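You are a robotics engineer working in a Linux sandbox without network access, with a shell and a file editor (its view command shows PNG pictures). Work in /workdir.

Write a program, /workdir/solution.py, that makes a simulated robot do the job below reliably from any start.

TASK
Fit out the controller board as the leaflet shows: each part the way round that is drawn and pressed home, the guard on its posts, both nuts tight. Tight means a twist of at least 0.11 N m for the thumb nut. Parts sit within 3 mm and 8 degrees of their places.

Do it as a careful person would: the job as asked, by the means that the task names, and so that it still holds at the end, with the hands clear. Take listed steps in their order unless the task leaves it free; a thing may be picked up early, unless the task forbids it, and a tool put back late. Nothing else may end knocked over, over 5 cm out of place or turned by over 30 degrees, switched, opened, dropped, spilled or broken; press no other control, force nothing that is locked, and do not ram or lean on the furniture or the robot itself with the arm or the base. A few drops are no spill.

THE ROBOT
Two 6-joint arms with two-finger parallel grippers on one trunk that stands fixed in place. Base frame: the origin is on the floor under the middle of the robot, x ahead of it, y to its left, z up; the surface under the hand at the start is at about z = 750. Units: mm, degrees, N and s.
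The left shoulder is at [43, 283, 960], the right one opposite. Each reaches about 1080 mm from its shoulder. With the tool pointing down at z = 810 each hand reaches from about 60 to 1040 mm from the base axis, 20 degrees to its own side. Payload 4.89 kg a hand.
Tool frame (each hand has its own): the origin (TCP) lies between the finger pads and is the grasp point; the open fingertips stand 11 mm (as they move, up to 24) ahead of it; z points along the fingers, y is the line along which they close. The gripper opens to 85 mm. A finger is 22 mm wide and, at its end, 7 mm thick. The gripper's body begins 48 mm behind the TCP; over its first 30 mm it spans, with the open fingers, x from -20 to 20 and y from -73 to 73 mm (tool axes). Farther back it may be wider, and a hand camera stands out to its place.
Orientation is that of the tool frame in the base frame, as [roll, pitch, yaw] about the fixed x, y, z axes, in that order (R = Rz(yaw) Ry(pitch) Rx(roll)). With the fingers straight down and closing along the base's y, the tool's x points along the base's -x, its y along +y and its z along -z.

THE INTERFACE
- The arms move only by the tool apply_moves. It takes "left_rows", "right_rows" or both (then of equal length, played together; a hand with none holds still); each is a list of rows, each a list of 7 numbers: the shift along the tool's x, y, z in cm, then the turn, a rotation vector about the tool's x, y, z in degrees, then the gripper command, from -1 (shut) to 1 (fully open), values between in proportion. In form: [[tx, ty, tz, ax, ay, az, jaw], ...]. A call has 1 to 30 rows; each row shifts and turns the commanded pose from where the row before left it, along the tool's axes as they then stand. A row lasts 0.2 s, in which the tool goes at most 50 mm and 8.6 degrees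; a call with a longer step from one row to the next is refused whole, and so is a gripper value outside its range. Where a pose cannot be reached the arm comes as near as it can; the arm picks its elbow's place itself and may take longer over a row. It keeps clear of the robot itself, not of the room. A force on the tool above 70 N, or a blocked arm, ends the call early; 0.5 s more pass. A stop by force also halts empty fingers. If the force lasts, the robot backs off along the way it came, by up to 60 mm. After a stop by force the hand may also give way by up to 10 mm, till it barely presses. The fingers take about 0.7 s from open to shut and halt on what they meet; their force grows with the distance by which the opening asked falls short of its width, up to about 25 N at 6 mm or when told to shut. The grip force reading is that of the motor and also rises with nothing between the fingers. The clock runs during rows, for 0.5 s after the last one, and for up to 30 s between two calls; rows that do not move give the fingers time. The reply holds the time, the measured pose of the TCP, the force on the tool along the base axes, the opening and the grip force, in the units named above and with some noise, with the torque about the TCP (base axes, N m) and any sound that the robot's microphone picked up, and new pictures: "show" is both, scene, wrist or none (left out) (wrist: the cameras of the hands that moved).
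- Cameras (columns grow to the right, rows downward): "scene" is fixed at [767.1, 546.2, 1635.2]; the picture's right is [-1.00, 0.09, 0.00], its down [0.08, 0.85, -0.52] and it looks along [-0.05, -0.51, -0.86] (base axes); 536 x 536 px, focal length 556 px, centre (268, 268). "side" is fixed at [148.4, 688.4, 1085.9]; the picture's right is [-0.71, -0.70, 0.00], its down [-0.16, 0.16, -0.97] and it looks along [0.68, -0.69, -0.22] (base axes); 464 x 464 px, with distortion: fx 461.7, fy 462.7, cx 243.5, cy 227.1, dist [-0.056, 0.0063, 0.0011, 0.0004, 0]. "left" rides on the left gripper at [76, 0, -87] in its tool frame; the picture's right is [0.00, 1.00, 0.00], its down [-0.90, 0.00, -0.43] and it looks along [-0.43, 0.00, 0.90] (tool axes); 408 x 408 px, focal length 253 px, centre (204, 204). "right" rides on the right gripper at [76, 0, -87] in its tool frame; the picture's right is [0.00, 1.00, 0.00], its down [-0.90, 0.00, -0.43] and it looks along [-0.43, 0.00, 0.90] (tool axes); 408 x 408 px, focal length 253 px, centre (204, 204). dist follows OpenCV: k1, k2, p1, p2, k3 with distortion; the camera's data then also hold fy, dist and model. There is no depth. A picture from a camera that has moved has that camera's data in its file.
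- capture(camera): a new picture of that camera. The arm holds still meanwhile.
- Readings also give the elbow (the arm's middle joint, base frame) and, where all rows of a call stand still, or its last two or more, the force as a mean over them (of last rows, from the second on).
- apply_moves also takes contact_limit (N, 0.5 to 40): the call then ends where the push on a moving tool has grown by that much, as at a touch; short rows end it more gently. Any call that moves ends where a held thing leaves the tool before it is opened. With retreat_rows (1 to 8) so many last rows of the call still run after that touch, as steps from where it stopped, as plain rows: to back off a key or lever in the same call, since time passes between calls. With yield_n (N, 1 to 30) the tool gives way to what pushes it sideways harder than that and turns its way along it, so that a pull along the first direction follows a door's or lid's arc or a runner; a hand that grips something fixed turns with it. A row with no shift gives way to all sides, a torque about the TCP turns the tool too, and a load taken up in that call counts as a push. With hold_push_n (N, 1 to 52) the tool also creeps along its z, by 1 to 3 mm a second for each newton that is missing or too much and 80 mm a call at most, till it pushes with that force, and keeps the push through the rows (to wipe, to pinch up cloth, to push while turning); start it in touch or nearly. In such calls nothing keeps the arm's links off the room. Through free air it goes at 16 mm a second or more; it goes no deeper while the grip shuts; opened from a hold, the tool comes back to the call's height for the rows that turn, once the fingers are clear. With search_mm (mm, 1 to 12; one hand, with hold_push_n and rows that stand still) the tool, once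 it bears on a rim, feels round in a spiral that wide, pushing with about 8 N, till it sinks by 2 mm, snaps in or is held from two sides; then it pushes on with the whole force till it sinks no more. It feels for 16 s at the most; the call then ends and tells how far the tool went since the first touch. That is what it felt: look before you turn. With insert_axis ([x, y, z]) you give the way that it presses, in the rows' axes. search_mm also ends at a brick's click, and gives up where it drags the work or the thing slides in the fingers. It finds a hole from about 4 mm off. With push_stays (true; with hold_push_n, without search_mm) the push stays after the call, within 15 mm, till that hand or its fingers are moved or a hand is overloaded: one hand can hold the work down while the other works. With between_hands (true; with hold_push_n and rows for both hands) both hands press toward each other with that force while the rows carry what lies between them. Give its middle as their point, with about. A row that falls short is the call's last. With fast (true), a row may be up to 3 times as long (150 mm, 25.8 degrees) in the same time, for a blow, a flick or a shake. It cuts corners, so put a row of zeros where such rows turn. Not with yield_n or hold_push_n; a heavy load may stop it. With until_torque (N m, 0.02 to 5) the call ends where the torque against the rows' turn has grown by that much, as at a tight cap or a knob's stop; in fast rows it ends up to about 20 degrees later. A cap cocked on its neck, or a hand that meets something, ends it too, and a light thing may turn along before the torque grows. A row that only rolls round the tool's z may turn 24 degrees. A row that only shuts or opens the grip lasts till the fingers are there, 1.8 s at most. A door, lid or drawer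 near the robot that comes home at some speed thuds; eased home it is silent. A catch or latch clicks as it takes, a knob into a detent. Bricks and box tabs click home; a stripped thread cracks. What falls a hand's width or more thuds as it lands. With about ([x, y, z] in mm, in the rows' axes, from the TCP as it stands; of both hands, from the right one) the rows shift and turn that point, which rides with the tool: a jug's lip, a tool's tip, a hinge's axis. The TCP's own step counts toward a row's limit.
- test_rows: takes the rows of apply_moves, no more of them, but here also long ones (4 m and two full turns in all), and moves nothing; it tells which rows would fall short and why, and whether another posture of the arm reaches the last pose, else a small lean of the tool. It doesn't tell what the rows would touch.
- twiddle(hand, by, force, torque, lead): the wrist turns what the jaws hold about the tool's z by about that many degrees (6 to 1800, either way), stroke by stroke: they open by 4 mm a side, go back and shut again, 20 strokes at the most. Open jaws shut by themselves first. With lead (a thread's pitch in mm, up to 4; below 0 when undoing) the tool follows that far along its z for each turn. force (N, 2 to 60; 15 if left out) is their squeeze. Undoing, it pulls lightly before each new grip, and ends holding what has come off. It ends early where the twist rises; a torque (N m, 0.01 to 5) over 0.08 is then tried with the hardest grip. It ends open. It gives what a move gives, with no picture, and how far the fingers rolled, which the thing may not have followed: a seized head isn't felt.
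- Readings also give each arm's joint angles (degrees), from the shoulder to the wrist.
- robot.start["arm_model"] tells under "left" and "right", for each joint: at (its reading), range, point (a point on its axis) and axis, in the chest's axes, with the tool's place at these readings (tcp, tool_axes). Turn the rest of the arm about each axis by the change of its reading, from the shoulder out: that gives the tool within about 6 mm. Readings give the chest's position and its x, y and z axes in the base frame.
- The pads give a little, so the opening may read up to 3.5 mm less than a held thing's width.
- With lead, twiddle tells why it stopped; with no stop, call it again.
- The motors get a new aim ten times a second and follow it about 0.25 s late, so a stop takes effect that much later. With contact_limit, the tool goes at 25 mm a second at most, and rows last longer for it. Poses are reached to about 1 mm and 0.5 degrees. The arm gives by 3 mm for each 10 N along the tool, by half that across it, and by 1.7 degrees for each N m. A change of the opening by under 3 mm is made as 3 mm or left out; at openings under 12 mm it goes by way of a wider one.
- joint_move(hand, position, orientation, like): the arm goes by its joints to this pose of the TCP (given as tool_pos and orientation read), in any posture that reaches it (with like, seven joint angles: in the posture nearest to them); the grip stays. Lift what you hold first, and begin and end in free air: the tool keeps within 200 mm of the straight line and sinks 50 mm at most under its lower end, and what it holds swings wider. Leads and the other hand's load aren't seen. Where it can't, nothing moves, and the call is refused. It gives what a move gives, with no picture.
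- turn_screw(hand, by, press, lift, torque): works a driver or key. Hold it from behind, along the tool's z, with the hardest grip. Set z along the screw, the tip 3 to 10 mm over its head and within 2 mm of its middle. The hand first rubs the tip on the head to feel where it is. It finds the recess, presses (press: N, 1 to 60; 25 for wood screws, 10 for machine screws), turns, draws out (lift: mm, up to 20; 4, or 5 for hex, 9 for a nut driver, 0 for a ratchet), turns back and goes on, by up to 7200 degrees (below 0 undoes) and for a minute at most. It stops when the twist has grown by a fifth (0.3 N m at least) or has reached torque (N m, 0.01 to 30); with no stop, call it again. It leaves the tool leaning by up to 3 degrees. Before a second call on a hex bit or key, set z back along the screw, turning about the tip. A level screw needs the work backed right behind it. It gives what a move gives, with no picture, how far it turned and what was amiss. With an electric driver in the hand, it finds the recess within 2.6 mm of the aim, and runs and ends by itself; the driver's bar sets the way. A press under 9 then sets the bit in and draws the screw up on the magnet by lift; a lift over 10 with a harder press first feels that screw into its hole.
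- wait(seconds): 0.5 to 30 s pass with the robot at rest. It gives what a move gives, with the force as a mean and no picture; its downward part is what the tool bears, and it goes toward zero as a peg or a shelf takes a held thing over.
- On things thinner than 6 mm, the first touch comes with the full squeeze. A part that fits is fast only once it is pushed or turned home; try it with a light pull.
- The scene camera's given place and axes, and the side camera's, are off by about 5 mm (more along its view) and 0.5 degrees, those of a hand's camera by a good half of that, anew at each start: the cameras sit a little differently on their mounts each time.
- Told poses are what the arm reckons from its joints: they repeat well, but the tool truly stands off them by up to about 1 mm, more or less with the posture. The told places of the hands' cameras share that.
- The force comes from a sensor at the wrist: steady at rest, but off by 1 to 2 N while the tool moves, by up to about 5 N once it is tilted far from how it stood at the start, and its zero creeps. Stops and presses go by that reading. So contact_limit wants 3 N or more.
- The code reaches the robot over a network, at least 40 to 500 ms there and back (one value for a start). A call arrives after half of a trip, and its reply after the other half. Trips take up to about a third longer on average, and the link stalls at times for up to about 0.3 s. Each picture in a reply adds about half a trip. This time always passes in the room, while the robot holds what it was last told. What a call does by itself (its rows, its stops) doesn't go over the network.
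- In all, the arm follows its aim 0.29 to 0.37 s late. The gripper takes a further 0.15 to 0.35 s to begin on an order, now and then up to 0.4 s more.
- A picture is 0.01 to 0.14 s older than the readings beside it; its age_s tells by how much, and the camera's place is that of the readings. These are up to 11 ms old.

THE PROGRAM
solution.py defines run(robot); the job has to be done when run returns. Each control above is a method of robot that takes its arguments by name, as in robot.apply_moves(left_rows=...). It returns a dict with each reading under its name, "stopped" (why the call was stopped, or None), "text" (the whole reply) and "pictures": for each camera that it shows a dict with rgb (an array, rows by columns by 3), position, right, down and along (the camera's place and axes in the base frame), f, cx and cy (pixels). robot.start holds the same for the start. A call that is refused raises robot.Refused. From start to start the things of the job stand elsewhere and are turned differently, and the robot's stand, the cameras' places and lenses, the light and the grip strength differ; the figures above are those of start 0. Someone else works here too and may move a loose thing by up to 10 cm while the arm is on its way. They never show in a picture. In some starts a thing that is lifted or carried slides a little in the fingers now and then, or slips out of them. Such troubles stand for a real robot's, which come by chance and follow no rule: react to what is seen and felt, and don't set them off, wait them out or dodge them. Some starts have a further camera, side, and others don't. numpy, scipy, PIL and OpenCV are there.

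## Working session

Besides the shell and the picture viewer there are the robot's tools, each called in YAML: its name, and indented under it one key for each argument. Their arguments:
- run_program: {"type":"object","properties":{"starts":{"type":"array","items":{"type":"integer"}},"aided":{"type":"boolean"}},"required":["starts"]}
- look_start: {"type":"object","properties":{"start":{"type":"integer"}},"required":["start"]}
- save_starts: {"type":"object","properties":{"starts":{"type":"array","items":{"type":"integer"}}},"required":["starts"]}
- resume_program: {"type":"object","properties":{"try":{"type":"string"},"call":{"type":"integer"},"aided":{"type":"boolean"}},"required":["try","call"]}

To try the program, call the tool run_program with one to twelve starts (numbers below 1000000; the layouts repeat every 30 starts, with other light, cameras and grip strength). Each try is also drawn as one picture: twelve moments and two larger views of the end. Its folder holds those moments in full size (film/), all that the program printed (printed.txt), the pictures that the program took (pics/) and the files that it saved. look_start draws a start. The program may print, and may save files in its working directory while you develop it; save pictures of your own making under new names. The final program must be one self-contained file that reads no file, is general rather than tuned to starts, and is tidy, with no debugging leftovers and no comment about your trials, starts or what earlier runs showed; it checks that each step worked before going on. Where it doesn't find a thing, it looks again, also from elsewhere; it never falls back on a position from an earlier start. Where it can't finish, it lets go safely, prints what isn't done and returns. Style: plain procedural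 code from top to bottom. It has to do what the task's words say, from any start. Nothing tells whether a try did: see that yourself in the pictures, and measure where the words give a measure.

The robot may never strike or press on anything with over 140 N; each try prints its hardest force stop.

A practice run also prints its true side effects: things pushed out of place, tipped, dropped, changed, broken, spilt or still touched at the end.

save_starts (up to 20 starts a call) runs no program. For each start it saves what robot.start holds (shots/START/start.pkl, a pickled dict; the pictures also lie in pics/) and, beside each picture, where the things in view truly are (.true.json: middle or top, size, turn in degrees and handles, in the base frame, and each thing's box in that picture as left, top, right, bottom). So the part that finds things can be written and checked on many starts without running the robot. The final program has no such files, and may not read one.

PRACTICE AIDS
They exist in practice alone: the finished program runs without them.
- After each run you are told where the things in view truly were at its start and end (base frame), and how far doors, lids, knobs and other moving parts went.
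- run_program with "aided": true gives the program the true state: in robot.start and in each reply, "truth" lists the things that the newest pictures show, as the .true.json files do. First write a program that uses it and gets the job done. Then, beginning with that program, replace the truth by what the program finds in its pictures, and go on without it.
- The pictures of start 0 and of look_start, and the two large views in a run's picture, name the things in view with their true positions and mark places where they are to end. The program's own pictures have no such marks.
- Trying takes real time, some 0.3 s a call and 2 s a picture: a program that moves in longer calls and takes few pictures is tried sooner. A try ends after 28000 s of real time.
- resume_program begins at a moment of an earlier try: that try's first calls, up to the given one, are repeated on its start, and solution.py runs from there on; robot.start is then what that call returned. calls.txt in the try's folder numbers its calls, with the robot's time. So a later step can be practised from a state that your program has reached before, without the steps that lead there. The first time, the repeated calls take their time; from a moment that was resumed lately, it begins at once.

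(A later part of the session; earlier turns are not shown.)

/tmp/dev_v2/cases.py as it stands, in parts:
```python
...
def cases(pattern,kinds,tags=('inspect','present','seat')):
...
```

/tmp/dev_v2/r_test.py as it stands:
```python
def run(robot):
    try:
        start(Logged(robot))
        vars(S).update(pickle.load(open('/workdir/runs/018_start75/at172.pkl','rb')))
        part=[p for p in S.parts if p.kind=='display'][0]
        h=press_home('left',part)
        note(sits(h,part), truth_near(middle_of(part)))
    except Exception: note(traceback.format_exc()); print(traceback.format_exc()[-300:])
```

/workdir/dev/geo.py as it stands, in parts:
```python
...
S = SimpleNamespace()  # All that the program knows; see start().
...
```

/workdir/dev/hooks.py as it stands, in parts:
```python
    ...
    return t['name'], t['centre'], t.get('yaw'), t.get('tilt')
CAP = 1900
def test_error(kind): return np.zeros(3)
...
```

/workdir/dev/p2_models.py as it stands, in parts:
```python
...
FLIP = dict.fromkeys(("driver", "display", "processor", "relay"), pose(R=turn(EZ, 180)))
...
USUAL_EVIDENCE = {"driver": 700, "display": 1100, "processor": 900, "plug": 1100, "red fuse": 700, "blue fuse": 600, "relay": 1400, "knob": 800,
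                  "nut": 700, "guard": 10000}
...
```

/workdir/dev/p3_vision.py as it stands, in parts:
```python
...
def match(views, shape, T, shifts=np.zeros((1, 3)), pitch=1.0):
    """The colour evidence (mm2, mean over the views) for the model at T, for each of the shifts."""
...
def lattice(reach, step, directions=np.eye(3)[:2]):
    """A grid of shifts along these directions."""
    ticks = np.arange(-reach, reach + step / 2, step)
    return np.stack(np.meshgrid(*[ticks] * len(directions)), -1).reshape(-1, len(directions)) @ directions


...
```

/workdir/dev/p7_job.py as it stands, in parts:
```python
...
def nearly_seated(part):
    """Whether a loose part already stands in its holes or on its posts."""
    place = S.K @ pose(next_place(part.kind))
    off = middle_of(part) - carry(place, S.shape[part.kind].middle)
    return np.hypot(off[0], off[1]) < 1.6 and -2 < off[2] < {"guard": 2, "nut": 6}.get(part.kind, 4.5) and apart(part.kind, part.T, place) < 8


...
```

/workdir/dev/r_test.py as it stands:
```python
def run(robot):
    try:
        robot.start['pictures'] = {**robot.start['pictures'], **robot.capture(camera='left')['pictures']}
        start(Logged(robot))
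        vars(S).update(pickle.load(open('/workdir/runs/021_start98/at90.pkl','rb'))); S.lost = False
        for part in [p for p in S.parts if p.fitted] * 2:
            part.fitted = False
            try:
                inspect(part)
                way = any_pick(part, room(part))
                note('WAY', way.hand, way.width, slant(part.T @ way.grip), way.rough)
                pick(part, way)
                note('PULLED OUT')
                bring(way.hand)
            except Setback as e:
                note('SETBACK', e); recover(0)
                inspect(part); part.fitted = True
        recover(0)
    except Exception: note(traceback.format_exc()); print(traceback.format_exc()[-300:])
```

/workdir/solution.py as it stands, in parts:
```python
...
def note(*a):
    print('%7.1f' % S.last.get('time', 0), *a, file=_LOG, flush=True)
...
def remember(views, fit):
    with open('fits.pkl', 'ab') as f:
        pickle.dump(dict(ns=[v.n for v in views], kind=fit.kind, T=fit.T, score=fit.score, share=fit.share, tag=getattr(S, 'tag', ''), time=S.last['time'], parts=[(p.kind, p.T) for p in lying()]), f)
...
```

```bash
cd /workdir; export OMP_NUM_THREADS=1; sed -i 's/apart(part.kind, part.T, place) < 8$/apart(part.kind, part.T, place) < 12/' dev/p7_job.py; grep -n "place) < 12" dev/p7_job.py; cp dev/r_test.py /tmp/r_test_pull.py; sed -i 's/^CAP = 1900/CAP = 3200/' dev/hooks.py; python dev/final.py; python dev/undef.py; wc solution.py; awk 'length>155' solution.py | wc -l; diff /tmp/final_v2.py solution.py; timeout 400 python dev/sim.py 018_start93 017_start62
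```

```text
315:    return np.hypot(off[0], off[1]) < 1.6 and -2 < off[2] < {"guard": 2, "nut": 6}.get(part.kind, 4.5) and apart(part.kind, part.T, place) < 12
unused ['run']
  2023  14638 103490 solution.py
5
22d21
< HALF_TURN = np.diag([-1.0, -1.0, 1.0, 1.0])
250c249
<     "nut": [box(0, 0, 19, 19, 3.3, 11.8, "brass", "round"), box(0, 0, 10, 10, 0, 3.3, "brass", "round"), box(0, 0, 5.5, 5.5, 11, 12, "bore", "round")],
---
>     "nut": [box(0, 0, 19, 19, 3.3, 11.8, "brass", "round"), box(0, 0, 10, 10, 0.05, 3.3, "brass", "round"), box(0, 0, 5.5, 5.5, 0, 12, "bore", "round")],
253a253,255
> # The half turn that leaves a part's body where it is and swaps its two ends.
> FLIP = dict.fromkeys(("driver", "display", "processor", "relay"), pose(R=turn(EZ, 180)))
> FLIP.update(knob=pose(16 * EZ, turn(EX, 180)), nut=pose(15.1 * EZ, turn(EX, 180)))
750a753,767
> def bore_on_top(views, T):
>     """Whether the knob's bore, a dark spot in a plain face, shows in its top or is missing from its foot."""
>     face, verdict = lattice(7, 0.5), 0
>     radius = np.linalg.norm(face, axis=1)
>     for view in views:
>         for z, up in ((15.5, 1), (0.5, -1)):
>             points = carry(T, face + z * EZ)
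>             cells, facing = cell_of(view, project(view, points)), up * T[:3, 2] @ unit(view.camera[:3, 3] - points.mean(0))
>             if facing > 0.2 and (view.depth[cells] > depth_of(view, points) - 1.5)[radius < 3].all():
>                 level = np.log(view.rgb.reshape(-1, 3)[cells, 0] + 14.0)
>                 dark = np.percentile(level[np.abs(radius - 6.2) < 0.8], 25) - np.percentile(level[radius < 2.6], 20)
>                 verdict += up * facing * np.sign(dark - 0.3)
>     return verdict > 0
> 
> 
752,754c769,772
<     """Whether a part whose body looks alike from both ends fits better when given half a turn."""
<     shape, shifts = S.shape[kind], lattice(1, 1, np.eye(3))
<     if kind not in ("relay", "processor"):
---
>     """Whether the marks on a part say that its ends are the other way round than at T."""
>     if kind == "knob":
>         return bore_on_top(views, T)
>     if kind == "nut" or kind in SYMMETRIC:
756c774,775
<     return match(views, shape, T @ HALF_TURN, shifts, 0.5).max() > match(views, shape, T, shifts, 0.5).max()
---
>     as_it_is, flipped = [match(views, S.shape[kind], U, lattice(1, 1, np.eye(3)), 0.5).max() for U in (T, T @ FLIP[kind])]
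>     return flipped > as_it_is
781c800
<         fits.append(polish(views, kind, nudged(T, carry(T, shape.middle), np.r_[0, 0, 0, T[:3, 0 if kind in ROUND else 2] * np.pi])))
---
>         fits.append(polish(views, kind, T @ FLIP[kind]))
784c803
<         best = rate(views, kind, *refine(views, shape, best.T @ HALF_TURN, (2.5, 2, 1.5)))
---
>         best = rate(views, kind, *refine(views, shape, best.T @ FLIP[kind], (2.5, 2, 1.5)))
1133a1153,1159
> def place_kit(K):
>     """Takes the kit to be at K, with all that lies on it."""
>     for part in lying():
>         part.T = K @ inv(S.K) @ part.T
>     S.K = K
> 
> 
1135c1161
<     """Brings the pose of the kit, and of all that lies on it, into line with what these views show round a place."""
---
>     """Brings the kit's pose into line with what these views show round a place. Says whether they show it."""
1145,1148c1171
<             K = pose(carry(K, local) - level @ local, level)
<             for part in lying():
<                 part.T = K @ inv(S.K) @ part.T
<             S.K = K
---
>             place_kit(pose(carry(K, local) - level @ local, level))
1152a1176,1190
> def refind_kit(views):
>     """Follows the kit in the views that lie nearest to it. If it has gone too far for that, a new overview says where to look."""
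>     before, shifts = S.K, lattice(36, 3)
>     near = sorted(views, key=lambda view: np.linalg.norm((view.camera - S.K)[:3, 3]))[:3]
>     if follow_kit(near, S.K[:3, 3], S.kit):
>         return
>     picture = S.robot.capture(camera="scene")["pictures"]["scene"]
>     K = find_kit(make_view(picture, camera_pose(picture)))
>     if K is not None:
>         place_kit(shifted(K, shifts[match(near, S.board, K, shifts, 3.5).argmax()]))
>     if K is None or not follow_kit(near, S.K[:3, 3], S.kit):
>         place_kit(before)
>         raise Setback("the board is not where it was")
> 
> 
1164,1165c1202,1204
<     S.parts, S.lost = [part for part in S.parts if part.fitted], False
<     follow_kit(sorted(views, key=lambda view: np.linalg.norm((view.camera - S.K)[:3, 3]))[:3], S.K[:3, 3], S.kit)
---
>     S.parts, S.lost = [part for part in S.parts if part.fitted], True
>     refind_kit(views)
>     S.lost = False
1545a1585,1601
> def on_board(part):
>     return (np.abs(carry(inv(S.K), middle_of(part))[:2]) < (68, 113)).all()
> 
> 
> def lift(hand, rise):
>     """Lifts the held part. If it hangs fast in the board, which would come with it, it is let go again."""
>     part, start, unloaded = S.held[hand], tool(hand), min(S.last[hand + "_wrist_force"][2], 0)
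>     part.T = start @ part.in_hand
>     for height in (3.5, 7) if on_board(part) else ():
>         slide(hand, shifted(start, height * EZ), 2, still=2)
>         if S.last[hand + "_wrist_force"][2] < unloaded - 2.3:
>             slide(hand, start, 2)
>             let_go(hand, 45)
>             raise Setback(f"the {part.kind} hangs fast")
>     slide(hand, shifted(start, rise * EZ), 4)
> 
> 
1558c1614
<     slide(hand, shifted(tool(hand), (24 + 8 * (part.kind == "guard")) * EZ), 4)
---
>     lift(hand, 24 + 8 * (part.kind == "guard"))
1566a1623,1634
> def fit_held(views, kind, T, G):
>     """The best fit of a part that the hand at G should hold at T. It may have slid, or swung about the pads' axis."""
>     fit = polish(views, kind, T)
>     if fit.share < 0.3 or not stays(fit, T):
>         swung = [nudged(T, carry(T, S.shape[kind].middle), np.r_[0, 0, 0, G[:3, 1] * np.radians(a)]) for a in range(-90, 91, 10)]
>         starts = best_starts(views, kind, swung, lattice(12, 2, G[:3, [0, 2]].T), 3)
>         fit = max([fit] + [polish(views, kind, U) for U in starts], key=lambda fit: fit.score * (1 + 0.3 * stays(fit, T)))
>     fit.contrary = wrong_way_round(views, kind, fit.T)
>     fit.merit = fit.score * (1 + 0.3 * stays(fit, T)) * (1 - 0.5 * fit.contrary)
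>     return fit
> 
> 
1586,1587d1653
<     if wrong_way_round(views, part.kind, G @ part.in_hand):
<         part.in_hand = part.in_hand @ HALF_TURN
1589,1593c1655,1659
<     fit = polish(views, part.kind, T)
<     if fit.share < 0.3 or not stays(fit, T):
<         swung = [nudged(T, carry(T, shape.middle), np.r_[0, 0, 0, G[:3, 1] * np.radians(a)]) for a in range(-90, 91, 10)]
<         starts = best_starts(views, part.kind, swung, lattice(12, 2, G[:3, [0, 2]].T), 3)
<         fit = max([fit] + [polish(views, part.kind, U) for U in starts], key=lambda fit: fit.score * (1 + 0.3 * stays(fit, T)))
---
>     fit = fit_held(views, part.kind, T, G)
>     if fit.contrary or wrong_way_round(views, part.kind, T):
>         flipped = fit_held(views, part.kind, T @ FLIP[part.kind], G)
>         if flipped.merit > fit.merit:
>             fit, T, part.in_hand = flipped, T @ FLIP[part.kind], part.in_hand @ FLIP[part.kind]
1746,1748c1812
<     view = snap(hand)
<     if not follow_kit([view], carry(S.K, local[:3, 3]), S.board):
<         withdraw(hand, 30)
---
>     for _ in range(3):
1750c1814,1819
<         follow_kit([view], carry(S.K, local[:3, 3]), S.board)
---
>         if follow_kit([view], carry(S.K, local[:3, 3]), S.board):
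>             break
>         withdraw(hand, 30)
>     else:
>         S.lost = True
>         raise Setback("the board is not where it was")
1755a1825,1826
>     if wrong_way_round([with_kit(view, lying())], kind, tool(hand) @ part.in_hand):
>         return False
1758c1829
<         slide(hand, shifted(goal, (lead + 8) * EZ), 4)
---
>         lift(hand, 10)
1777c1848
<     return np.hypot(off[0], off[1]) < 1.6 and -2 < off[2] < {"guard": 2, "nut": 6}.get(part.kind, 4.5) and apart(part.kind, part.T, place) < 8
---
>     return np.hypot(off[0], off[1]) < 1.6 and -2 < off[2] < {"guard": 2, "nut": 6}.get(part.kind, 4.5) and apart(part.kind, part.T, place) < 12
1846c1917
<                 slide(hand, shifted(tool(hand), 30 * EZ), 5)
---
>                 lift(hand, 30)
1879,1882d1949
< 
< 
< def on_board(part):
<     return (np.abs(carry(inv(S.K), middle_of(part))[:2]) < (68, 113)).all()
018_start93 [670. -50.] parts 16 t 1390 cpu 125 ok  {'STAGING blue fuse': 1}
017_start62 [770.  50.] parts 16 t 1340 cpu 94 ok  {'STAGING red fuse': 1}
```

```bash
cd /workdir; export OMP_NUM_THREADS=1; cat > /tmp/reg2.py <<'E'
exec(open('dev/cases.py').read())
import collections
st=collections.defaultdict(list)
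for run,tag,f,views in cases(sys.argv[1],('driver','display','processor','relay'),('seat','present')):
    kind=f['kind'];T=f['T']
    a,b=[match(views,S.shape[kind],U,lattice(1,1,np.eye(3)),.5).max()/USUAL_EVIDENCE[kind] for U in (T,T@FLIP[kind])]
    st[tag,kind].append(a-b)
for k,v in sorted(st.items()): print(k,len(v),np.sort(v)[:7].round(2),np.median(v).round(2))
E
(timeout 560 python /tmp/reg2.py '01[67]*' > /tmp/ra.txt 2>&1 &) ; timeout 560 python /tmp/reg2.py '0[12][18]*' ; sleep 20; cat /tmp/ra.txt
```

```text
('present', 'driver') 49 [0.09 0.12 0.13 0.16 0.2  0.2  0.21] 0.28
('present', 'processor') 3 [0.07 0.69 0.83] 0.69
('present', 'relay') 26 [0.04 0.08 0.19 0.21 0.22 0.24 0.24] 0.3
('seat', 'display') 12 [0.25 0.28 0.31 0.31 0.32 0.36 0.36] 0.36
('seat', 'driver') 49 [0.1  0.12 0.12 0.14 0.15 0.15 0.16] 0.21
('seat', 'processor') 12 [0.39 0.6  0.67 0.69 0.72 0.74 0.76] 0.75
('seat', 'relay') 26 [0.06 0.17 0.18 0.18 0.18 0.18 0.19] 0.22
```

```bash
sleep 15; cat /tmp/ra.txt; pgrep -f reg2.py
```

```text
10544
10547
```

```bash
while pgrep -f "python /tmp/reg2" >/dev/null; do sleep 3; done; cat /tmp/ra.txt
```

```text
('present', 'display') 1 [0.4] 0.4
('present', 'driver') 73 [0.04 0.1  0.11 0.12 0.14 0.15 0.17] 0.26
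('present', 'processor') 8 [0.03 0.05 0.12 0.38 0.79 0.87 0.95] 0.59
('present', 'relay') 52 [0.03 0.04 0.11 0.13 0.15 0.16 0.18] 0.32
('seat', 'display') 24 [0.12 0.16 0.2  0.26 0.26 0.27 0.29] 0.32
('seat', 'driver') 76 [0.1  0.1  0.14 0.15 0.15 0.15 0.16] 0.21
('seat', 'processor') 18 [0.53 0.59 0.65 0.66 0.67 0.7  0.7 ] 0.74
('seat', 'relay') 50 [0.09 0.09 0.13 0.14 0.14 0.16 0.17] 0.22
```

```bash
cd /workdir; cp solution.py /tmp/final_v3.py; rm -rf /tmp/dev_v3; cp -r dev /tmp/dev_v3; grep -c "note(\|remember(\|S.tag\|pickle\|open(" solution.py; df -h /workdir | tail -1
```

```text
0
/dev/vda        252G  8.5G   73G  11% /
```

run_program:
  starts: [132,133,134,135,136,137,138,139,140,141,142,143]

```text
start 132: the program ran to its end; ended at 1897 s after 651 calls; force stops 0; side effects: none; picture: runs/025_start132/film.png
truly, at the start (base frame, mm): driver guard middle [715.0, -125.0, 768.0], turned 0.0 degrees; processor module middle [587.0, 270.0, 759.0], turned 158.0 degrees; display module middle [646.0, 378.0, 761.0], turned 170.0 degrees; driver module middle [680.0, 300.0, 761.0], turned 144.0 degrees; driver module middle [787.0, 398.0, 761.0], turned -77.0 degrees; driver module middle [782.0, 305.0, 761.0], turned -126.0 degrees; terminal plug middle [617.0, 477.0, 758.0], turned -64.0 degrees; terminal plug middle [751.0, 455.0, 760.0], turned -140.0 degrees; terminal plug middle [804.0, 474.0, 758.0], turned -125.0 degrees; red fuse middle [603.0, -15.0, 757.0], turned -180.0 degrees; blue fuse middle [777.0, -165.0, 757.0], turned -106.0 degrees; relay middle [606.0, -91.0, 762.0], turned -78.0 degrees; relay middle [687.0, -82.0, 762.0], turned 101.0 degrees; speed knob middle [619.0, 158.0, 762.0], turned 73.0 degrees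; thumb nut middle [595.0, 337.0, 758.0], turned -95.0 degrees; thumb nut middle [641.0, 308.0, 760.0], turned 156.0 degrees
truly, at the end (base frame, mm): driver guard middle [727.0, 178.0, 800.0], turned -90.0 degrees; processor module middle [681.0, 223.0, 778.0], turned -90.0 degrees; display module middle [682.0, 163.0, 777.0], turned -90.0 degrees; driver module middle [728.0, 179.0, 782.0], turned -90.0 degrees; driver module middle [728.0, 139.0, 782.0], turned -90.0 degrees; driver module middle [728.0, 219.0, 782.0], turned -90.0 degrees; terminal plug middle [771.0, 219.0, 780.0], turned -90.0 degrees; terminal plug middle [772.0, 139.0, 780.0], turned -90.0 degrees; terminal plug middle [772.0, 179.0, 780.0], turned -90.0 degrees; red fuse middle [682.0, 123.0, 779.0], turned 90.0 degrees; blue fuse middle [682.0, 96.0, 779.0], turned -90.0 degrees; relay middle [727.0, 65.0, 786.0], turned -90.0 degrees; relay middle [768.0, 65.0, 786.0], turned -90.0 degrees; speed knob middle [682.0, 59.0, 784.0], turned 73.0 degrees; thumb nut middle [728.0, 107.0, 808.0], turned -125.0 degrees; thumb nut middle [727.0, 251.0, 808.0], turned 52.0 degrees
All parts are fitted and both nuts are tight.

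start 133: the program ran to its end; ended at 1841 s after 640 calls; force stops 0; side effects: none; picture: runs/025_start133/film.png
truly, at the start (base frame, mm): driver guard middle [665.0, -125.0, 768.0], turned 0.0 degrees; processor module middle [559.0, 77.0, 761.0], turned 32.0 degrees; display module middle [680.0, 463.0, 761.0], turned 170.0 degrees; driver module middle [732.0, 3.0, 761.0], turned -2.0 degrees; driver module middle [730.0, 471.0, 761.0], turned 134.0 degrees; driver module middle [679.0, 381.0, 761.0], turned -173.0 degrees; terminal plug middle [637.0, 403.0, 760.0], turned -146.0 degrees; terminal plug middle [570.0, 464.0, 760.0], turned 149.0 degrees; terminal plug middle [758.0, 412.0, 759.0], turned 44.0 degrees; red fuse middle [712.0, -73.0, 757.0], turned 13.0 degrees; blue fuse middle [543.0, -170.0, 755.0], turned -169.0 degrees; relay middle [666.0, -78.0, 762.0], turned -101.0 degrees; relay middle [664.0, -178.0, 761.0], turned -46.0 degrees; speed knob middle [562.0, 301.0, 762.0], turned -24.0 degrees; thumb nut middle [545.0, 169.0, 758.0], turned -77.0 degrees; thumb nut middle [596.0, 7.0, 760.0], turned 83.0 degrees
truly, at the end (base frame, mm): driver guard middle [677.0, 180.0, 800.0], turned 90.0 degrees; processor module middle [631.0, 223.0, 777.0], turned -90.0 degrees; display module middle [631.0, 163.0, 777.0], turned -90.0 degrees; driver module middle [677.0, 139.0, 782.0], turned -90.0 degrees; driver module middle [677.0, 219.0, 782.0], turned -90.0 degrees; driver module middle [677.0, 179.0, 782.0], turned -90.0 degrees; terminal plug middle [721.0, 179.0, 780.0], turned -90.0 degrees; terminal plug middle [721.0, 139.0, 780.0], turned -90.0 degrees; terminal plug middle [721.0, 219.0, 780.0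], turned 90.0 degrees; red fuse middle [632.0, 123.0, 779.0], turned -90.0 degrees; blue fuse middle [631.0, 96.0, 779.0], turned 90.0 degrees; relay middle [717.0, 65.0, 786.0], turned -90.0 degrees; relay middle [676.0, 65.0, 786.0], turned -90.0 degrees; speed knob middle [631.0, 59.0, 784.0], turned -39.0 degrees; thumb nut middle [677.0, 107.0, 808.0], turned -136.0 degrees; thumb nut middle [677.0, 251.0, 808.0], turned 132.0 degrees
All parts are fitted and both nuts are tight.

start 134: the program ran to its end; ended at 1831 s after 636 calls; force stops 0; side effects: none; picture: runs/025_start134/film.png
truly, at the start (base frame, mm): driver guard middle [765.0, -275.0, 768.0], turned 0.0 degrees; processor module middle [788.0, 160.0, 763.0], turned -49.0 degrees; display module middle [639.0, 247.0, 757.0], turned -63.0 degrees; driver module middle [692.0, 223.0, 761.0], turned -54.0 degrees; driver module middle [631.0, 192.0, 757.0], turned -64.0 degrees; driver module middle [840.0, 224.0, 761.0], turned -106.0 degrees; terminal plug middle [776.0, 328.0, 759.0], turned 155.0 degrees; terminal plug middle [836.0, 279.0, 760.0], turned -14.0 degrees; terminal plug middle [658.0, 152.0, 760.0], turned -156.0 degrees; red fuse middle [660.0, -44.0, 757.0], turned 20.0 degrees; blue fuse middle [789.0, -164.0, 757.0], turned 16.0 degrees; relay middle [725.0, -226.0, 762.0], turned 104.0 degrees; relay middle [762.0, -326.0, 761.0], turned 54.0 degrees; speed knob middle [787.0, -220.0, 762.0], turned 127.0 degrees; thumb nut middle [646.0, 80.0, 758.0], turned -171.0 degrees; thumb nut middle [672.0, 0.0, 760.0], turned -90.0 degrees
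truly, at the end (base frame, mm): driver guard middle [778.0, 29.0, 800.0], turned 90.0 degrees; processor module middle [732.0, 72.0, 778.0], turned -90.0 degrees; display module middle [732.0, 12.0, 777.0], turned -90.0 degrees; driver module middle [778.0, 29.0, 782.0], turned -89.0 degrees; driver module middle [778.0, -11.0, 782.0], turned -90.0 degrees; driver module middle [778.0, 69.0, 782.0], turned -90.0 degrees; terminal plug middle [822.0, 69.0, 780.0], turned -90.0 degrees; terminal plug middle [822.0, 29.0, 780.0], turned 90.0 degrees; terminal plug middle [822.0, -11.0, 780.0], turned -90.0 degrees; red fuse middle [732.0, -28.0, 779.0], turned -90.0 degrees; blue fuse middle [732.0, -55.0, 779.0], turned 90.0 degrees; relay middle [819.0, -85.0, 786.0], turned -90.0 degrees; relay middle [778.0, -85.0, 786.0], turned -90.0 degrees; speed knob middle [732.0, -92.0, 784.0], turned 157.0 degrees; thumb nut middle [778.0, -43.0, 808.0], turned 140.0 degrees; thumb nut middle [778.0, 101.0, 808.0], turned -96.0 degrees
Trying again: the fingers did not get hold of the processor.
All parts are fitted and both nuts are tight.

start 135: the program ran to its end; ended at 1944 s after 677 calls; force stops 0; side effects: none; picture: runs/025_start135/film.png
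truly, at the start (base frame, mm): driver guard middle [765.0, -325.0, 768.0], turned 0.0 degrees; processor module middle [656.0, 63.0, 761.0], turned -178.0 degrees; display module middle [853.0, 273.0, 759.0], turned 87.0 degrees; driver module middle [671.0, 219.0, 761.0], turned -89.0 degrees; driver module middle [638.0, 123.0, 758.0], turned -143.0 degrees; driver module middle [700.0, 181.0, 761.0], turned 64.0 degrees; terminal plug middle [661.0, 281.0, 758.0], turned 59.0 degrees; terminal plug middle [661.0, 173.0, 760.0], turned -90.0 degrees; terminal plug middle [711.0, 257.0, 760.0], turned -46.0 degrees; red fuse middle [768.0, -288.0, 757.0], turned 4.0 degrees; blue fuse middle [841.0, -378.0, 755.0], turned -84.0 degrees; relay middle [659.0, -378.0, 761.0], turned 34.0 degrees; relay middle [783.0, -238.0, 762.0], turned 170.0 degrees; speed knob middle [654.0, -260.0, 762.0], turned -100.0 degrees; thumb nut middle [646.0, -2.0, 758.0], turned 36.0 degrees; thumb nut middle [672.0, -84.0, 760.0], turned -11.0 degrees
truly, at the end (base frame, mm): driver guard middle [778.0, -21.0, 800.0], turned 90.0 degrees; processor module middle [732.0, 23.0, 777.0], turned -90.0 degrees; display module middle [733.0, -38.0, 777.0], turned -90.0 degrees; driver module middle [779.0, -21.0, 782.0], turned -90.0 degrees; driver module middle [779.0, -61.0, 782.0], turned -90.0 degrees; driver module middle [778.0, 19.0, 782.0], turned -90.0 degrees; terminal plug middle [823.0, -61.0, 781.0], turned 90.0 degrees; terminal plug middle [822.0, 19.0, 780.0], turned -90.0 degrees; terminal plug middle [823.0, -21.0, 780.0], turned -90.0 degrees; red fuse middle [733.0, -78.0, 779.0], turned -90.0 degrees; blue fuse middle [733.0, -105.0, 779.0], turned -90.0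 degrees; relay middle [819.0, -135.0, 785.0], turned -90.0 degrees; relay middle [778.0, -135.0, 786.0], turned -89.0 degrees; speed knob middle [733.0, -142.0, 784.0], turned -101.0 degrees; thumb nut middle [779.0, -93.0, 808.0], turned -26.0 degrees; thumb nut middle [778.0, 51.0, 808.0], turned -13.0 degrees
Trying again: the guard does not sit right.
All parts are fitted and both nuts are tight.

start 136: the program ran to its end; ended at 1918 s after 615 calls; force stops 0; side effects: none; picture: runs/025_start136/film.png
truly, at the start (base frame, mm): driver guard middle [765.0, -225.0, 768.0], turned 0.0 degrees; processor module middle [650.0, 260.0, 761.0], turned -71.0 degrees; display module middle [655.0, 157.0, 759.0], turned 160.0 degrees; driver module middle [672.0, -93.0, 761.0], turned 73.0 degrees; driver module middle [641.0, 310.0, 760.0], turned 130.0 degrees; driver module middle [655.0, 350.0, 761.0], turned -16.0 degrees; terminal plug middle [778.0, 198.0, 760.0], turned -114.0 degrees; terminal plug middle [837.0, 346.0, 760.0], turned 129.0 degrees; terminal plug middle [771.0, 369.0, 760.0], turned -39.0 degrees; red fuse middle [796.0, -265.0, 757.0], turned -65.0 degrees; blue fuse middle [745.0, -156.0, 757.0], turned 21.0 degrees; relay middle [794.0, -99.0, 762.0], turned 112.0 degrees; relay middle [723.0, -283.0, 760.0], turned -17.0 degrees; speed knob middle [659.0, -135.0, 762.0], turned -103.0 degrees; thumb nut middle [730.0, 359.0, 760.0], turned 13.0 degrees; thumb nut middle [652.0, 84.0, 760.0], turned -76.0 degrees
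truly, at the end (base frame, mm): driver guard middle [777.0, 78.0, 800.0], turned 90.0 degrees; processor module middle [731.0, 122.0, 777.0], turned -90.0 degrees; display module middle [732.0, 62.0, 777.0], turned -90.0 degrees; driver module middle [778.0, 38.0, 782.0], turned -90.0 degrees; driver module middle [778.0, 78.0, 782.0], turned -90.0 degrees; driver module middle [778.0, 118.0, 782.0], turned -90.0 degrees; terminal plug middle [822.0, 38.0, 780.0], turned -90.0 degrees; terminal plug middle [821.0, 118.0, 781.0], turned 89.0 degrees; terminal plug middle [822.0, 78.0, 781.0], turned 90.0 degrees; red fuse middle [732.0, 22.0, 779.0], turned -90.0 degrees; blue fuse middle [732.0, -5.0, 779.0], turned -90.0 degrees; relay middle [818.0, -36.0, 785.0], turned -90.0 degrees; relay middle [777.0, -36.0, 786.0], turned -90.0 degrees; speed knob middle [732.0, -42.0, 784.0], turned -89.0 degrees; thumb nut middle [777.0, 150.0, 808.0], turned 10.0 degrees; thumb nut middle [778.0, 6.0, 808.0], turned -97.0 degrees
All parts are fitted and both nuts are tight.

start 137: the program ran to its end; ended at 1908 s after 638 calls; force stops 0; side effects: none; picture: runs/025_start137/film.png
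truly, at the start (base frame, mm): driver guard middle [815.0, -175.0, 768.0], turned 0.0 degrees; processor module middle [792.0, 241.0, 761.0], turned -176.0 degrees; display module middle [825.0, 427.0, 757.0], turned 14.0 degrees; driver module middle [895.0, 327.0, 761.0], turned -95.0 degrees; driver module middle [683.0, 413.0, 757.0], turned -151.0 degrees; driver module middle [779.0, 350.0, 761.0], turned 41.0 degrees; terminal plug middle [761.0, 427.0, 759.0], turned -158.0 degrees; terminal plug middle [840.0, 268.0, 760.0], turned 27.0 degrees; terminal plug middle [789.0, 298.0, 760.0], turned -116.0 degrees; red fuse middle [860.0, -101.0, 757.0], turned 40.0 degrees; blue fuse middle [821.0, -217.0, 757.0], turned -60.0 degrees; relay middle [696.0, -4.0, 761.0], turned 168.0 degrees; relay middle [703.0, 38.0, 762.0], turned 42.0 degrees; speed knob middle [717.0, 250.0, 762.0], turned -10.0 degrees; thumb nut middle [709.0, 342.0, 760.0], turned -28.0 degrees; thumb nut middle [722.0, 100.0, 760.0], turned -90.0 degrees
truly, at the end (base frame, mm): driver guard middle [828.0, 128.0, 800.0], turned 90.0 degrees; processor module middle [782.0, 172.0, 777.0], turned -90.0 degrees; display module middle [782.0, 112.0, 777.0], turned -90.0 degrees; driver module middle [828.0, 128.0, 782.0], turned -90.0 degrees; driver module middle [828.0, 88.0, 782.0], turned -90.0 degrees; driver module middle [828.0, 168.0, 782.0], turned -90.0 degrees; terminal plug middle [872.0, 168.0, 781.0], turned -90.0 degrees; terminal plug middle [872.0, 88.0, 780.0], turned -90.0 degrees; terminal plug middle [872.0, 128.0, 780.0], turned -90.0 degrees; red fuse middle [783.0, 72.0, 779.0], turned 90.0 degrees; blue fuse middle [782.0, 45.0, 779.0], turned -90.0 degrees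; relay middle [868.0, 14.0, 786.0], turned -90.0 degrees; relay middle [827.0, 14.0, 786.0], turned -90.0 degrees; speed knob middle [782.0, 8.0, 784.0], turned -76.0 degrees; thumb nut middle [827.0, 200.0, 808.0], turned -60.0 degrees; thumb nut middle [828.0, 56.0, 808.0], turned -129.0 degrees
All parts are fitted and both nuts are tight.

start 138: the program ran to its end; ended at 1839 s after 621 calls; force stops 0; side effects: none; picture: runs/025_start138/film.png
truly, at the start (base frame, mm): driver guard middle [815.0, -225.0, 768.0], turned 0.0 degrees; processor module middle [783.0, 285.0, 761.0], turned 90.0 degrees; display module middle [882.0, 226.0, 762.0], turned -88.0 degrees; driver module middle [693.0, 179.0, 760.0], turned -167.0 degrees; driver module middle [832.0, 220.0, 761.0], turned -77.0 degrees; driver module middle [708.0, 119.0, 761.0], turned -119.0 degrees; terminal plug middle [698.0, 356.0, 760.0], turned -51.0 degrees; terminal plug middle [785.0, 360.0, 760.0], turned -96.0 degrees; terminal plug middle [890.0, 368.0, 760.0], turned 39.0 degrees; red fuse middle [709.0, 88.0, 757.0], turned -21.0 degrees; blue fuse middle [702.0, -111.0, 757.0], turned 108.0 degrees; relay middle [824.0, -92.0, 762.0], turned 2.0 degrees; relay middle [702.0, -158.0, 762.0], turned 131.0 degrees; speed knob middle [746.0, -148.0, 762.0], turned 84.0 degrees; thumb nut middle [745.0, -97.0, 760.0], turned -141.0 degrees; thumb nut middle [690.0, 54.0, 756.0], turned 3.0 degrees
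truly, at the end (base frame, mm): driver guard middle [829.0, 79.0, 800.0], turned 90.0 degrees; processor module middle [784.0, 123.0, 777.0], turned -90.0 degrees; display module middle [784.0, 63.0, 778.0], turned -90.0 degrees; driver module middle [830.0, 79.0, 782.0], turned -90.0 degrees; driver module middle [830.0, 119.0, 782.0], turned -90.0 degrees; driver module middle [830.0, 39.0, 782.0], turned -89.0 degrees; terminal plug middle [874.0, 119.0, 780.0], turned -90.0 degrees; terminal plug middle [874.0, 79.0, 780.0], turned -90.0 degrees; terminal plug middle [874.0, 39.0, 780.0], turned -90.0 degrees; red fuse middle [784.0, 23.0, 779.0], turned -90.0 degrees; blue fuse middle [784.0, -4.0, 779.0], turned -90.0 degrees; relay middle [829.0, -35.0, 786.0], turned -90.0 degrees; relay middle [870.0, -35.0, 786.0], turned -90.0 degrees; speed knob middle [784.0, -41.0, 784.0], turned 22.0 degrees; thumb nut middle [829.0, 151.0, 808.0], turned -80.0 degrees; thumb nut middle [830.0, 7.0, 808.0], turned -25.0 degrees
All parts are fitted and both nuts are tight.

start 139: the program ran to its end; ended at 2176 s after 733 calls; force stops 0; side effects: none; picture: runs/025_start139/film.png
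truly, at the start (base frame, mm): driver guard middle [715.0, -175.0, 768.0], turned 0.0 degrees; processor module middle [559.0, 257.0, 757.0], turned 88.0 degrees; display module middle [645.0, 329.0, 761.0], turned 31.0 degrees; driver module middle [806.0, 303.0, 760.0], turned -30.0 degrees; driver module middle [674.0, 380.0, 761.0], turned 166.0 degrees; driver module middle [725.0, 428.0, 759.0], turned 90.0 degrees; terminal plug middle [782.0, 407.0, 760.0], turned 35.0 degrees; terminal plug middle [605.0, 47.0, 760.0], turned -161.0 degrees; terminal plug middle [592.0, 389.0, 758.0], turned -56.0 degrees; red fuse middle [706.0, -49.0, 757.0], turned -10.0 degrees; blue fuse middle [744.0, -112.0, 757.0], turned 30.0 degrees; relay middle [689.0, 245.0, 762.0], turned 21.0 degrees; relay middle [601.0, -81.0, 762.0], turned 165.0 degrees; speed knob middle [595.0, 308.0, 761.0], turned 62.0 degrees; thumb nut middle [614.0, 183.0, 760.0], turned -144.0 degrees; thumb nut middle [662.0, -50.0, 760.0], turned -16.0 degrees
truly, at the end (base frame, mm): driver guard middle [728.0, 130.0, 800.0], turned 90.0 degrees; processor module middle [682.0, 174.0, 778.0], turned -91.0 degrees; display module middle [682.0, 114.0, 778.0], turned -90.0 degrees; driver module middle [728.0, 90.0, 782.0], turned -90.0 degrees; driver module middle [728.0, 130.0, 782.0], turned -90.0 degrees; driver module middle [728.0, 170.0, 782.0], turned -90.0 degrees; terminal plug middle [772.0, 170.0, 780.0], turned -90.0 degrees; terminal plug middle [772.0, 90.0, 780.0], turned 90.0 degrees; terminal plug middle [772.0, 130.0, 780.0], turned 90.0 degrees; red fuse middle [682.0, 74.0, 779.0], turned -90.0 degrees; blue fuse middle [682.0, 47.0, 779.0], turned -90.0 degrees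; relay middle [727.0, 16.0, 786.0], turned -90.0 degrees; relay middle [768.0, 16.0, 785.0], turned -90.0 degrees; speed knob middle [682.0, 10.0, 784.0], turned 30.0 degrees; thumb nut middle [728.0, 202.0, 808.0], turned -149.0 degrees; thumb nut middle [728.0, 58.0, 808.0], turned -32.0 degrees
Trying again: the red fuse is not where it was.
All parts are fitted and both nuts are tight.

start 140: the program ran to its end; ended at 1759 s after 588 calls; force stops 0; side effects: none; picture: runs/025_start140/film.png
truly, at the start (base frame, mm): driver guard middle [715.0, -275.0, 768.0], turned 0.0 degrees; processor module middle [778.0, 252.0, 762.0], turned 178.0 degrees; display module middle [605.0, 322.0, 757.0], turned 43.0 degrees; driver module middle [714.0, -147.0, 761.0], turned 141.0 degrees; driver module middle [590.0, 101.0, 760.0], turned -160.0 degrees; driver module middle [677.0, 215.0, 761.0], turned -8.0 degrees; terminal plug middle [773.0, 145.0, 760.0], turned 12.0 degrees; terminal plug middle [767.0, 330.0, 758.0], turned -116.0 degrees; terminal plug middle [591.0, 163.0, 757.0], turned -71.0 degrees; red fuse middle [719.0, -198.0, 757.0], turned -2.0 degrees; blue fuse middle [606.0, -154.0, 757.0], turned -176.0 degrees; relay middle [607.0, -246.0, 762.0], turned -44.0 degrees; relay middle [684.0, -319.0, 762.0], turned -89.0 degrees; speed knob middle [658.0, -152.0, 762.0], turned 154.0 degrees; thumb nut middle [783.0, -168.0, 760.0], turned -73.0 degrees; thumb nut middle [622.0, -50.0, 760.0], turned 176.0 degrees
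truly, at the end (base frame, mm): driver guard middle [728.0, 29.0, 800.0], turned 90.0 degrees; processor module middle [682.0, 72.0, 777.0], turned -90.0 degrees; display module middle [682.0, 13.0, 777.0], turned -90.0 degrees; driver module middle [728.0, 69.0, 782.0], turned -90.0 degrees; driver module middle [728.0, -12.0, 782.0], turned -90.0 degrees; driver module middle [728.0, 29.0, 782.0], turned -90.0 degrees; terminal plug middle [772.0, 68.0, 780.0], turned -90.0 degrees; terminal plug middle [772.0, -12.0, 780.0], turned -90.0 degrees; terminal plug middle [772.0, 28.0, 780.0], turned 90.0 degrees; red fuse middle [682.0, -27.0, 779.0], turned -90.0 degrees; blue fuse middle [682.0, -54.0, 779.0], turned -90.0 degrees; relay middle [727.0, -85.0, 786.0], turned -91.0 degrees; relay middle [768.0, -86.0, 785.0], turned -90.0 degrees; speed knob middle [682.0, -91.0, 784.0], turned 143.0 degrees; thumb nut middle [728.0, -43.0, 808.0], turned 34.0 degrees; thumb nut middle [728.0, 101.0, 808.0], turned 167.0 degrees
All parts are fitted and both nuts are tight.

start 141: the program ran to its end; ended at 1910 s after 664 calls; force stops 0; side effects: none; picture: runs/025_start141/film.png
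truly, at the start (base frame, mm): driver guard middle [765.0, -325.0, 768.0], turned 0.0 degrees; processor module middle [655.0, 23.0, 761.0], turned 49.0 degrees; display module middle [637.0, 188.0, 759.0], turned -165.0 degrees; driver module middle [639.0, 237.0, 759.0], turned -153.0 degrees; driver module middle [723.0, 115.0, 762.0], turned 154.0 degrees; driver module middle [692.0, 103.0, 761.0], turned -4.0 degrees; terminal plug middle [794.0, 91.0, 760.0], turned 100.0 degrees; terminal plug middle [647.0, 137.0, 759.0], turned -133.0 degrees; terminal plug middle [713.0, 250.0, 760.0], turned 28.0 degrees; red fuse middle [724.0, -222.0, 757.0], turned 22.0 degrees; blue fuse middle [663.0, -171.0, 757.0], turned 11.0 degrees; relay middle [767.0, -270.0, 762.0], turned 25.0 degrees; relay middle [669.0, -203.0, 762.0], turned 28.0 degrees; speed knob middle [715.0, 191.0, 762.0], turned -133.0 degrees; thumb nut middle [858.0, 151.0, 756.0], turned -45.0 degrees; thumb nut middle [645.0, -286.0, 758.0], turned 167.0 degrees
truly, at the end (base frame, mm): driver guard middle [778.0, -21.0, 800.0], turned 90.0 degrees; processor module middle [732.0, 23.0, 777.0], turned -90.0 degrees; display module middle [732.0, -37.0, 778.0], turned -90.0 degrees; driver module middle [778.0, -61.0, 782.0], turned -90.0 degrees; driver module middle [778.0, -21.0, 782.0], turned -90.0 degrees; driver module middle [778.0, 19.0, 782.0], turned -90.0 degrees; terminal plug middle [822.0, 19.0, 781.0], turned 90.0 degrees; terminal plug middle [822.0, -61.0, 780.0], turned 90.0 degrees; terminal plug middle [822.0, -21.0, 780.0], turned -90.0 degrees; red fuse middle [732.0, -77.0, 779.0], turned 90.0 degrees; blue fuse middle [732.0, -104.0, 779.0], turned -90.0 degrees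; relay middle [818.0, -135.0, 785.0], turned -90.0 degrees; relay middle [777.0, -135.0, 786.0], turned -90.0 degrees; speed knob middle [732.0, -141.0, 784.0], turned -150.0 degrees; thumb nut middle [778.0, 51.0, 808.0], turned -81.0 degrees; thumb nut middle [778.0, -93.0, 808.0], turned 139.0 degrees
All parts are fitted and both nuts are tight.

start 142: the program ran to its end; ended at 1994 s after 662 calls; force stops 0; side effects: none; picture: runs/025_start142/film.png
truly, at the start (base frame, mm): driver guard middle [765.0, -125.0, 768.0], turned 0.0 degrees; processor module middle [730.0, 508.0, 757.0], turned 176.0 degrees; display module middle [830.0, 453.0, 762.0], turned 91.0 degrees; driver module middle [852.0, 412.0, 759.0], turned 0.0 degrees; driver module middle [642.0, 477.0, 757.0], turned 158.0 degrees; driver module middle [728.0, 424.0, 761.0], turned 111.0 degrees; terminal plug middle [718.0, 368.0, 760.0], turned -1.0 degrees; terminal plug middle [785.0, 402.0, 760.0], turned 104.0 degrees; terminal plug middle [638.0, 362.0, 757.0], turned 163.0 degrees; red fuse middle [681.0, 16.0, 757.0], turned -10.0 degrees; blue fuse middle [706.0, -174.0, 756.0], turned -90.0 degrees; relay middle [773.0, -69.0, 762.0], turned 147.0 degrees; relay middle [666.0, 289.0, 762.0], turned -91.0 degrees; speed knob middle [645.0, 91.0, 761.0], turned -117.0 degrees; thumb nut middle [668.0, 237.0, 760.0], turned 56.0 degrees; thumb nut middle [643.0, -47.0, 756.0], turned -99.0 degrees
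truly, at the end (base frame, mm): driver guard middle [778.0, 179.0, 800.0], turned -90.0 degrees; processor module middle [732.0, 223.0, 777.0], turned -90.0 degrees; display module middle [732.0, 163.0, 778.0], turned -90.0 degrees; driver module middle [778.0, 140.0, 782.0], turned -90.0 degrees; driver module middle [778.0, 180.0, 782.0], turned -90.0 degrees; driver module middle [778.0, 220.0, 782.0], turned -90.0 degrees; terminal plug middle [822.0, 220.0, 780.0], turned -90.0 degrees; terminal plug middle [822.0, 180.0, 780.0], turned -91.0 degrees; terminal plug middle [822.0, 140.0, 780.0], turned -90.0 degrees; red fuse middle [733.0, 123.0, 779.0], turned 90.0 degrees; blue fuse middle [733.0, 96.0, 779.0], turned -90.0 degrees; relay middle [818.0, 66.0, 786.0], turned -90.0 degrees; relay middle [777.0, 66.0, 785.0], turned -91.0 degrees; speed knob middle [732.0, 59.0, 784.0], turned -83.0 degrees; thumb nut middle [778.0, 252.0, 808.0], turned -117.0 degrees; thumb nut middle [778.0, 108.0, 808.0], turned -87.0 degrees
All parts are fitted and both nuts are tight.

start 143: the program ran to its end; ended at 2158 s after 662 calls; force stops 0; side effects: none; picture: runs/025_start143/film.png
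truly, at the start (base frame, mm): driver guard middle [765.0, -275.0, 768.0], turned 0.0 degrees; processor module middle [637.0, 155.0, 760.0], turned -158.0 degrees; display module middle [671.0, 219.0, 762.0], turned -157.0 degrees; driver module middle [848.0, 280.0, 761.0], turned 1.0 degrees; driver module middle [641.0, 109.0, 758.0], turned 180.0 degrees; driver module middle [778.0, 160.0, 764.0], turned 11.0 degrees; terminal plug middle [705.0, 332.0, 758.0], turned 73.0 degrees; terminal plug middle [728.0, 234.0, 760.0], turned -149.0 degrees; terminal plug middle [774.0, 317.0, 760.0], turned -9.0 degrees; red fuse middle [644.0, -185.0, 755.0], turned -180.0 degrees; blue fuse middle [779.0, -214.0, 757.0], turned -11.0 degrees; relay middle [744.0, -223.0, 762.0], turned -132.0 degrees; relay middle [766.0, -319.0, 762.0], turned 84.0 degrees; speed knob middle [665.0, -135.0, 762.0], turned 64.0 degrees; thumb nut middle [669.0, 293.0, 760.0], turned -100.0 degrees; thumb nut middle [711.0, 160.0, 760.0], turned 135.0 degrees
truly, at the end (base frame, mm): driver guard middle [779.0, 29.0, 800.0], turned 90.0 degrees; processor module middle [733.0, 73.0, 777.0], turned -90.0 degrees; display module middle [733.0, 13.0, 777.0], turned -90.0 degrees; driver module middle [779.0, -12.0, 782.0], turned -90.0 degrees; driver module middle [779.0, 28.0, 782.0], turned -90.0 degrees; driver module middle [779.0, 68.0, 782.0], turned -90.0 degrees; terminal plug middle [823.0, 28.0, 781.0], turned 90.0 degrees; terminal plug middle [823.0, -12.0, 780.0], turned 90.0 degrees; terminal plug middle [823.0, 68.0, 780.0], turned -90.0 degrees; red fuse middle [733.0, -28.0, 779.0], turned 90.0 degrees; blue fuse middle [733.0, -55.0, 779.0], turned -90.0 degrees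; relay middle [819.0, -86.0, 786.0], turned -90.0 degrees; relay middle [778.0, -86.0, 785.0], turned -90.0 degrees; speed knob middle [733.0, -92.0, 784.0], turned 67.0 degrees; thumb nut middle [779.0, -44.0, 808.0], turned -136.0 degrees; thumb nut middle [779.0, 100.0, 808.0], turned 57.0 degrees
All parts are fitted and both nuts are tight.
```

```bash
cd /workdir; python - <<'E'
import glob,cv2,numpy as np,os
ims=[]
for s in range(132,144):
    fs=sorted(glob.glob(f'runs/025_start{s}/pics/*.png'),key=lambda f:int(os.path.basename(f).split('_')[0]))
    im=cv2.resize(cv2.imread(fs[-1]),(408,408));im=(255*(im/255.)**.8).astype('u1')
    h=im[20:330];h=cv2.resize(h,(500,380));cv2.putText(h,str(s),(5,25),0,.8,(0,255,255),2);ims.append(h)
cv2.imwrite('/tmp/a.png',np.vstack([np.hstack(ims[i:i+4]) for i in (0,4,8)]))
E
ls runs/025_start135; grep -il "thud" runs/025_start*/*.txt
```

```text
calls.txt
film
film.png
pics
printed.txt
solution.py
```

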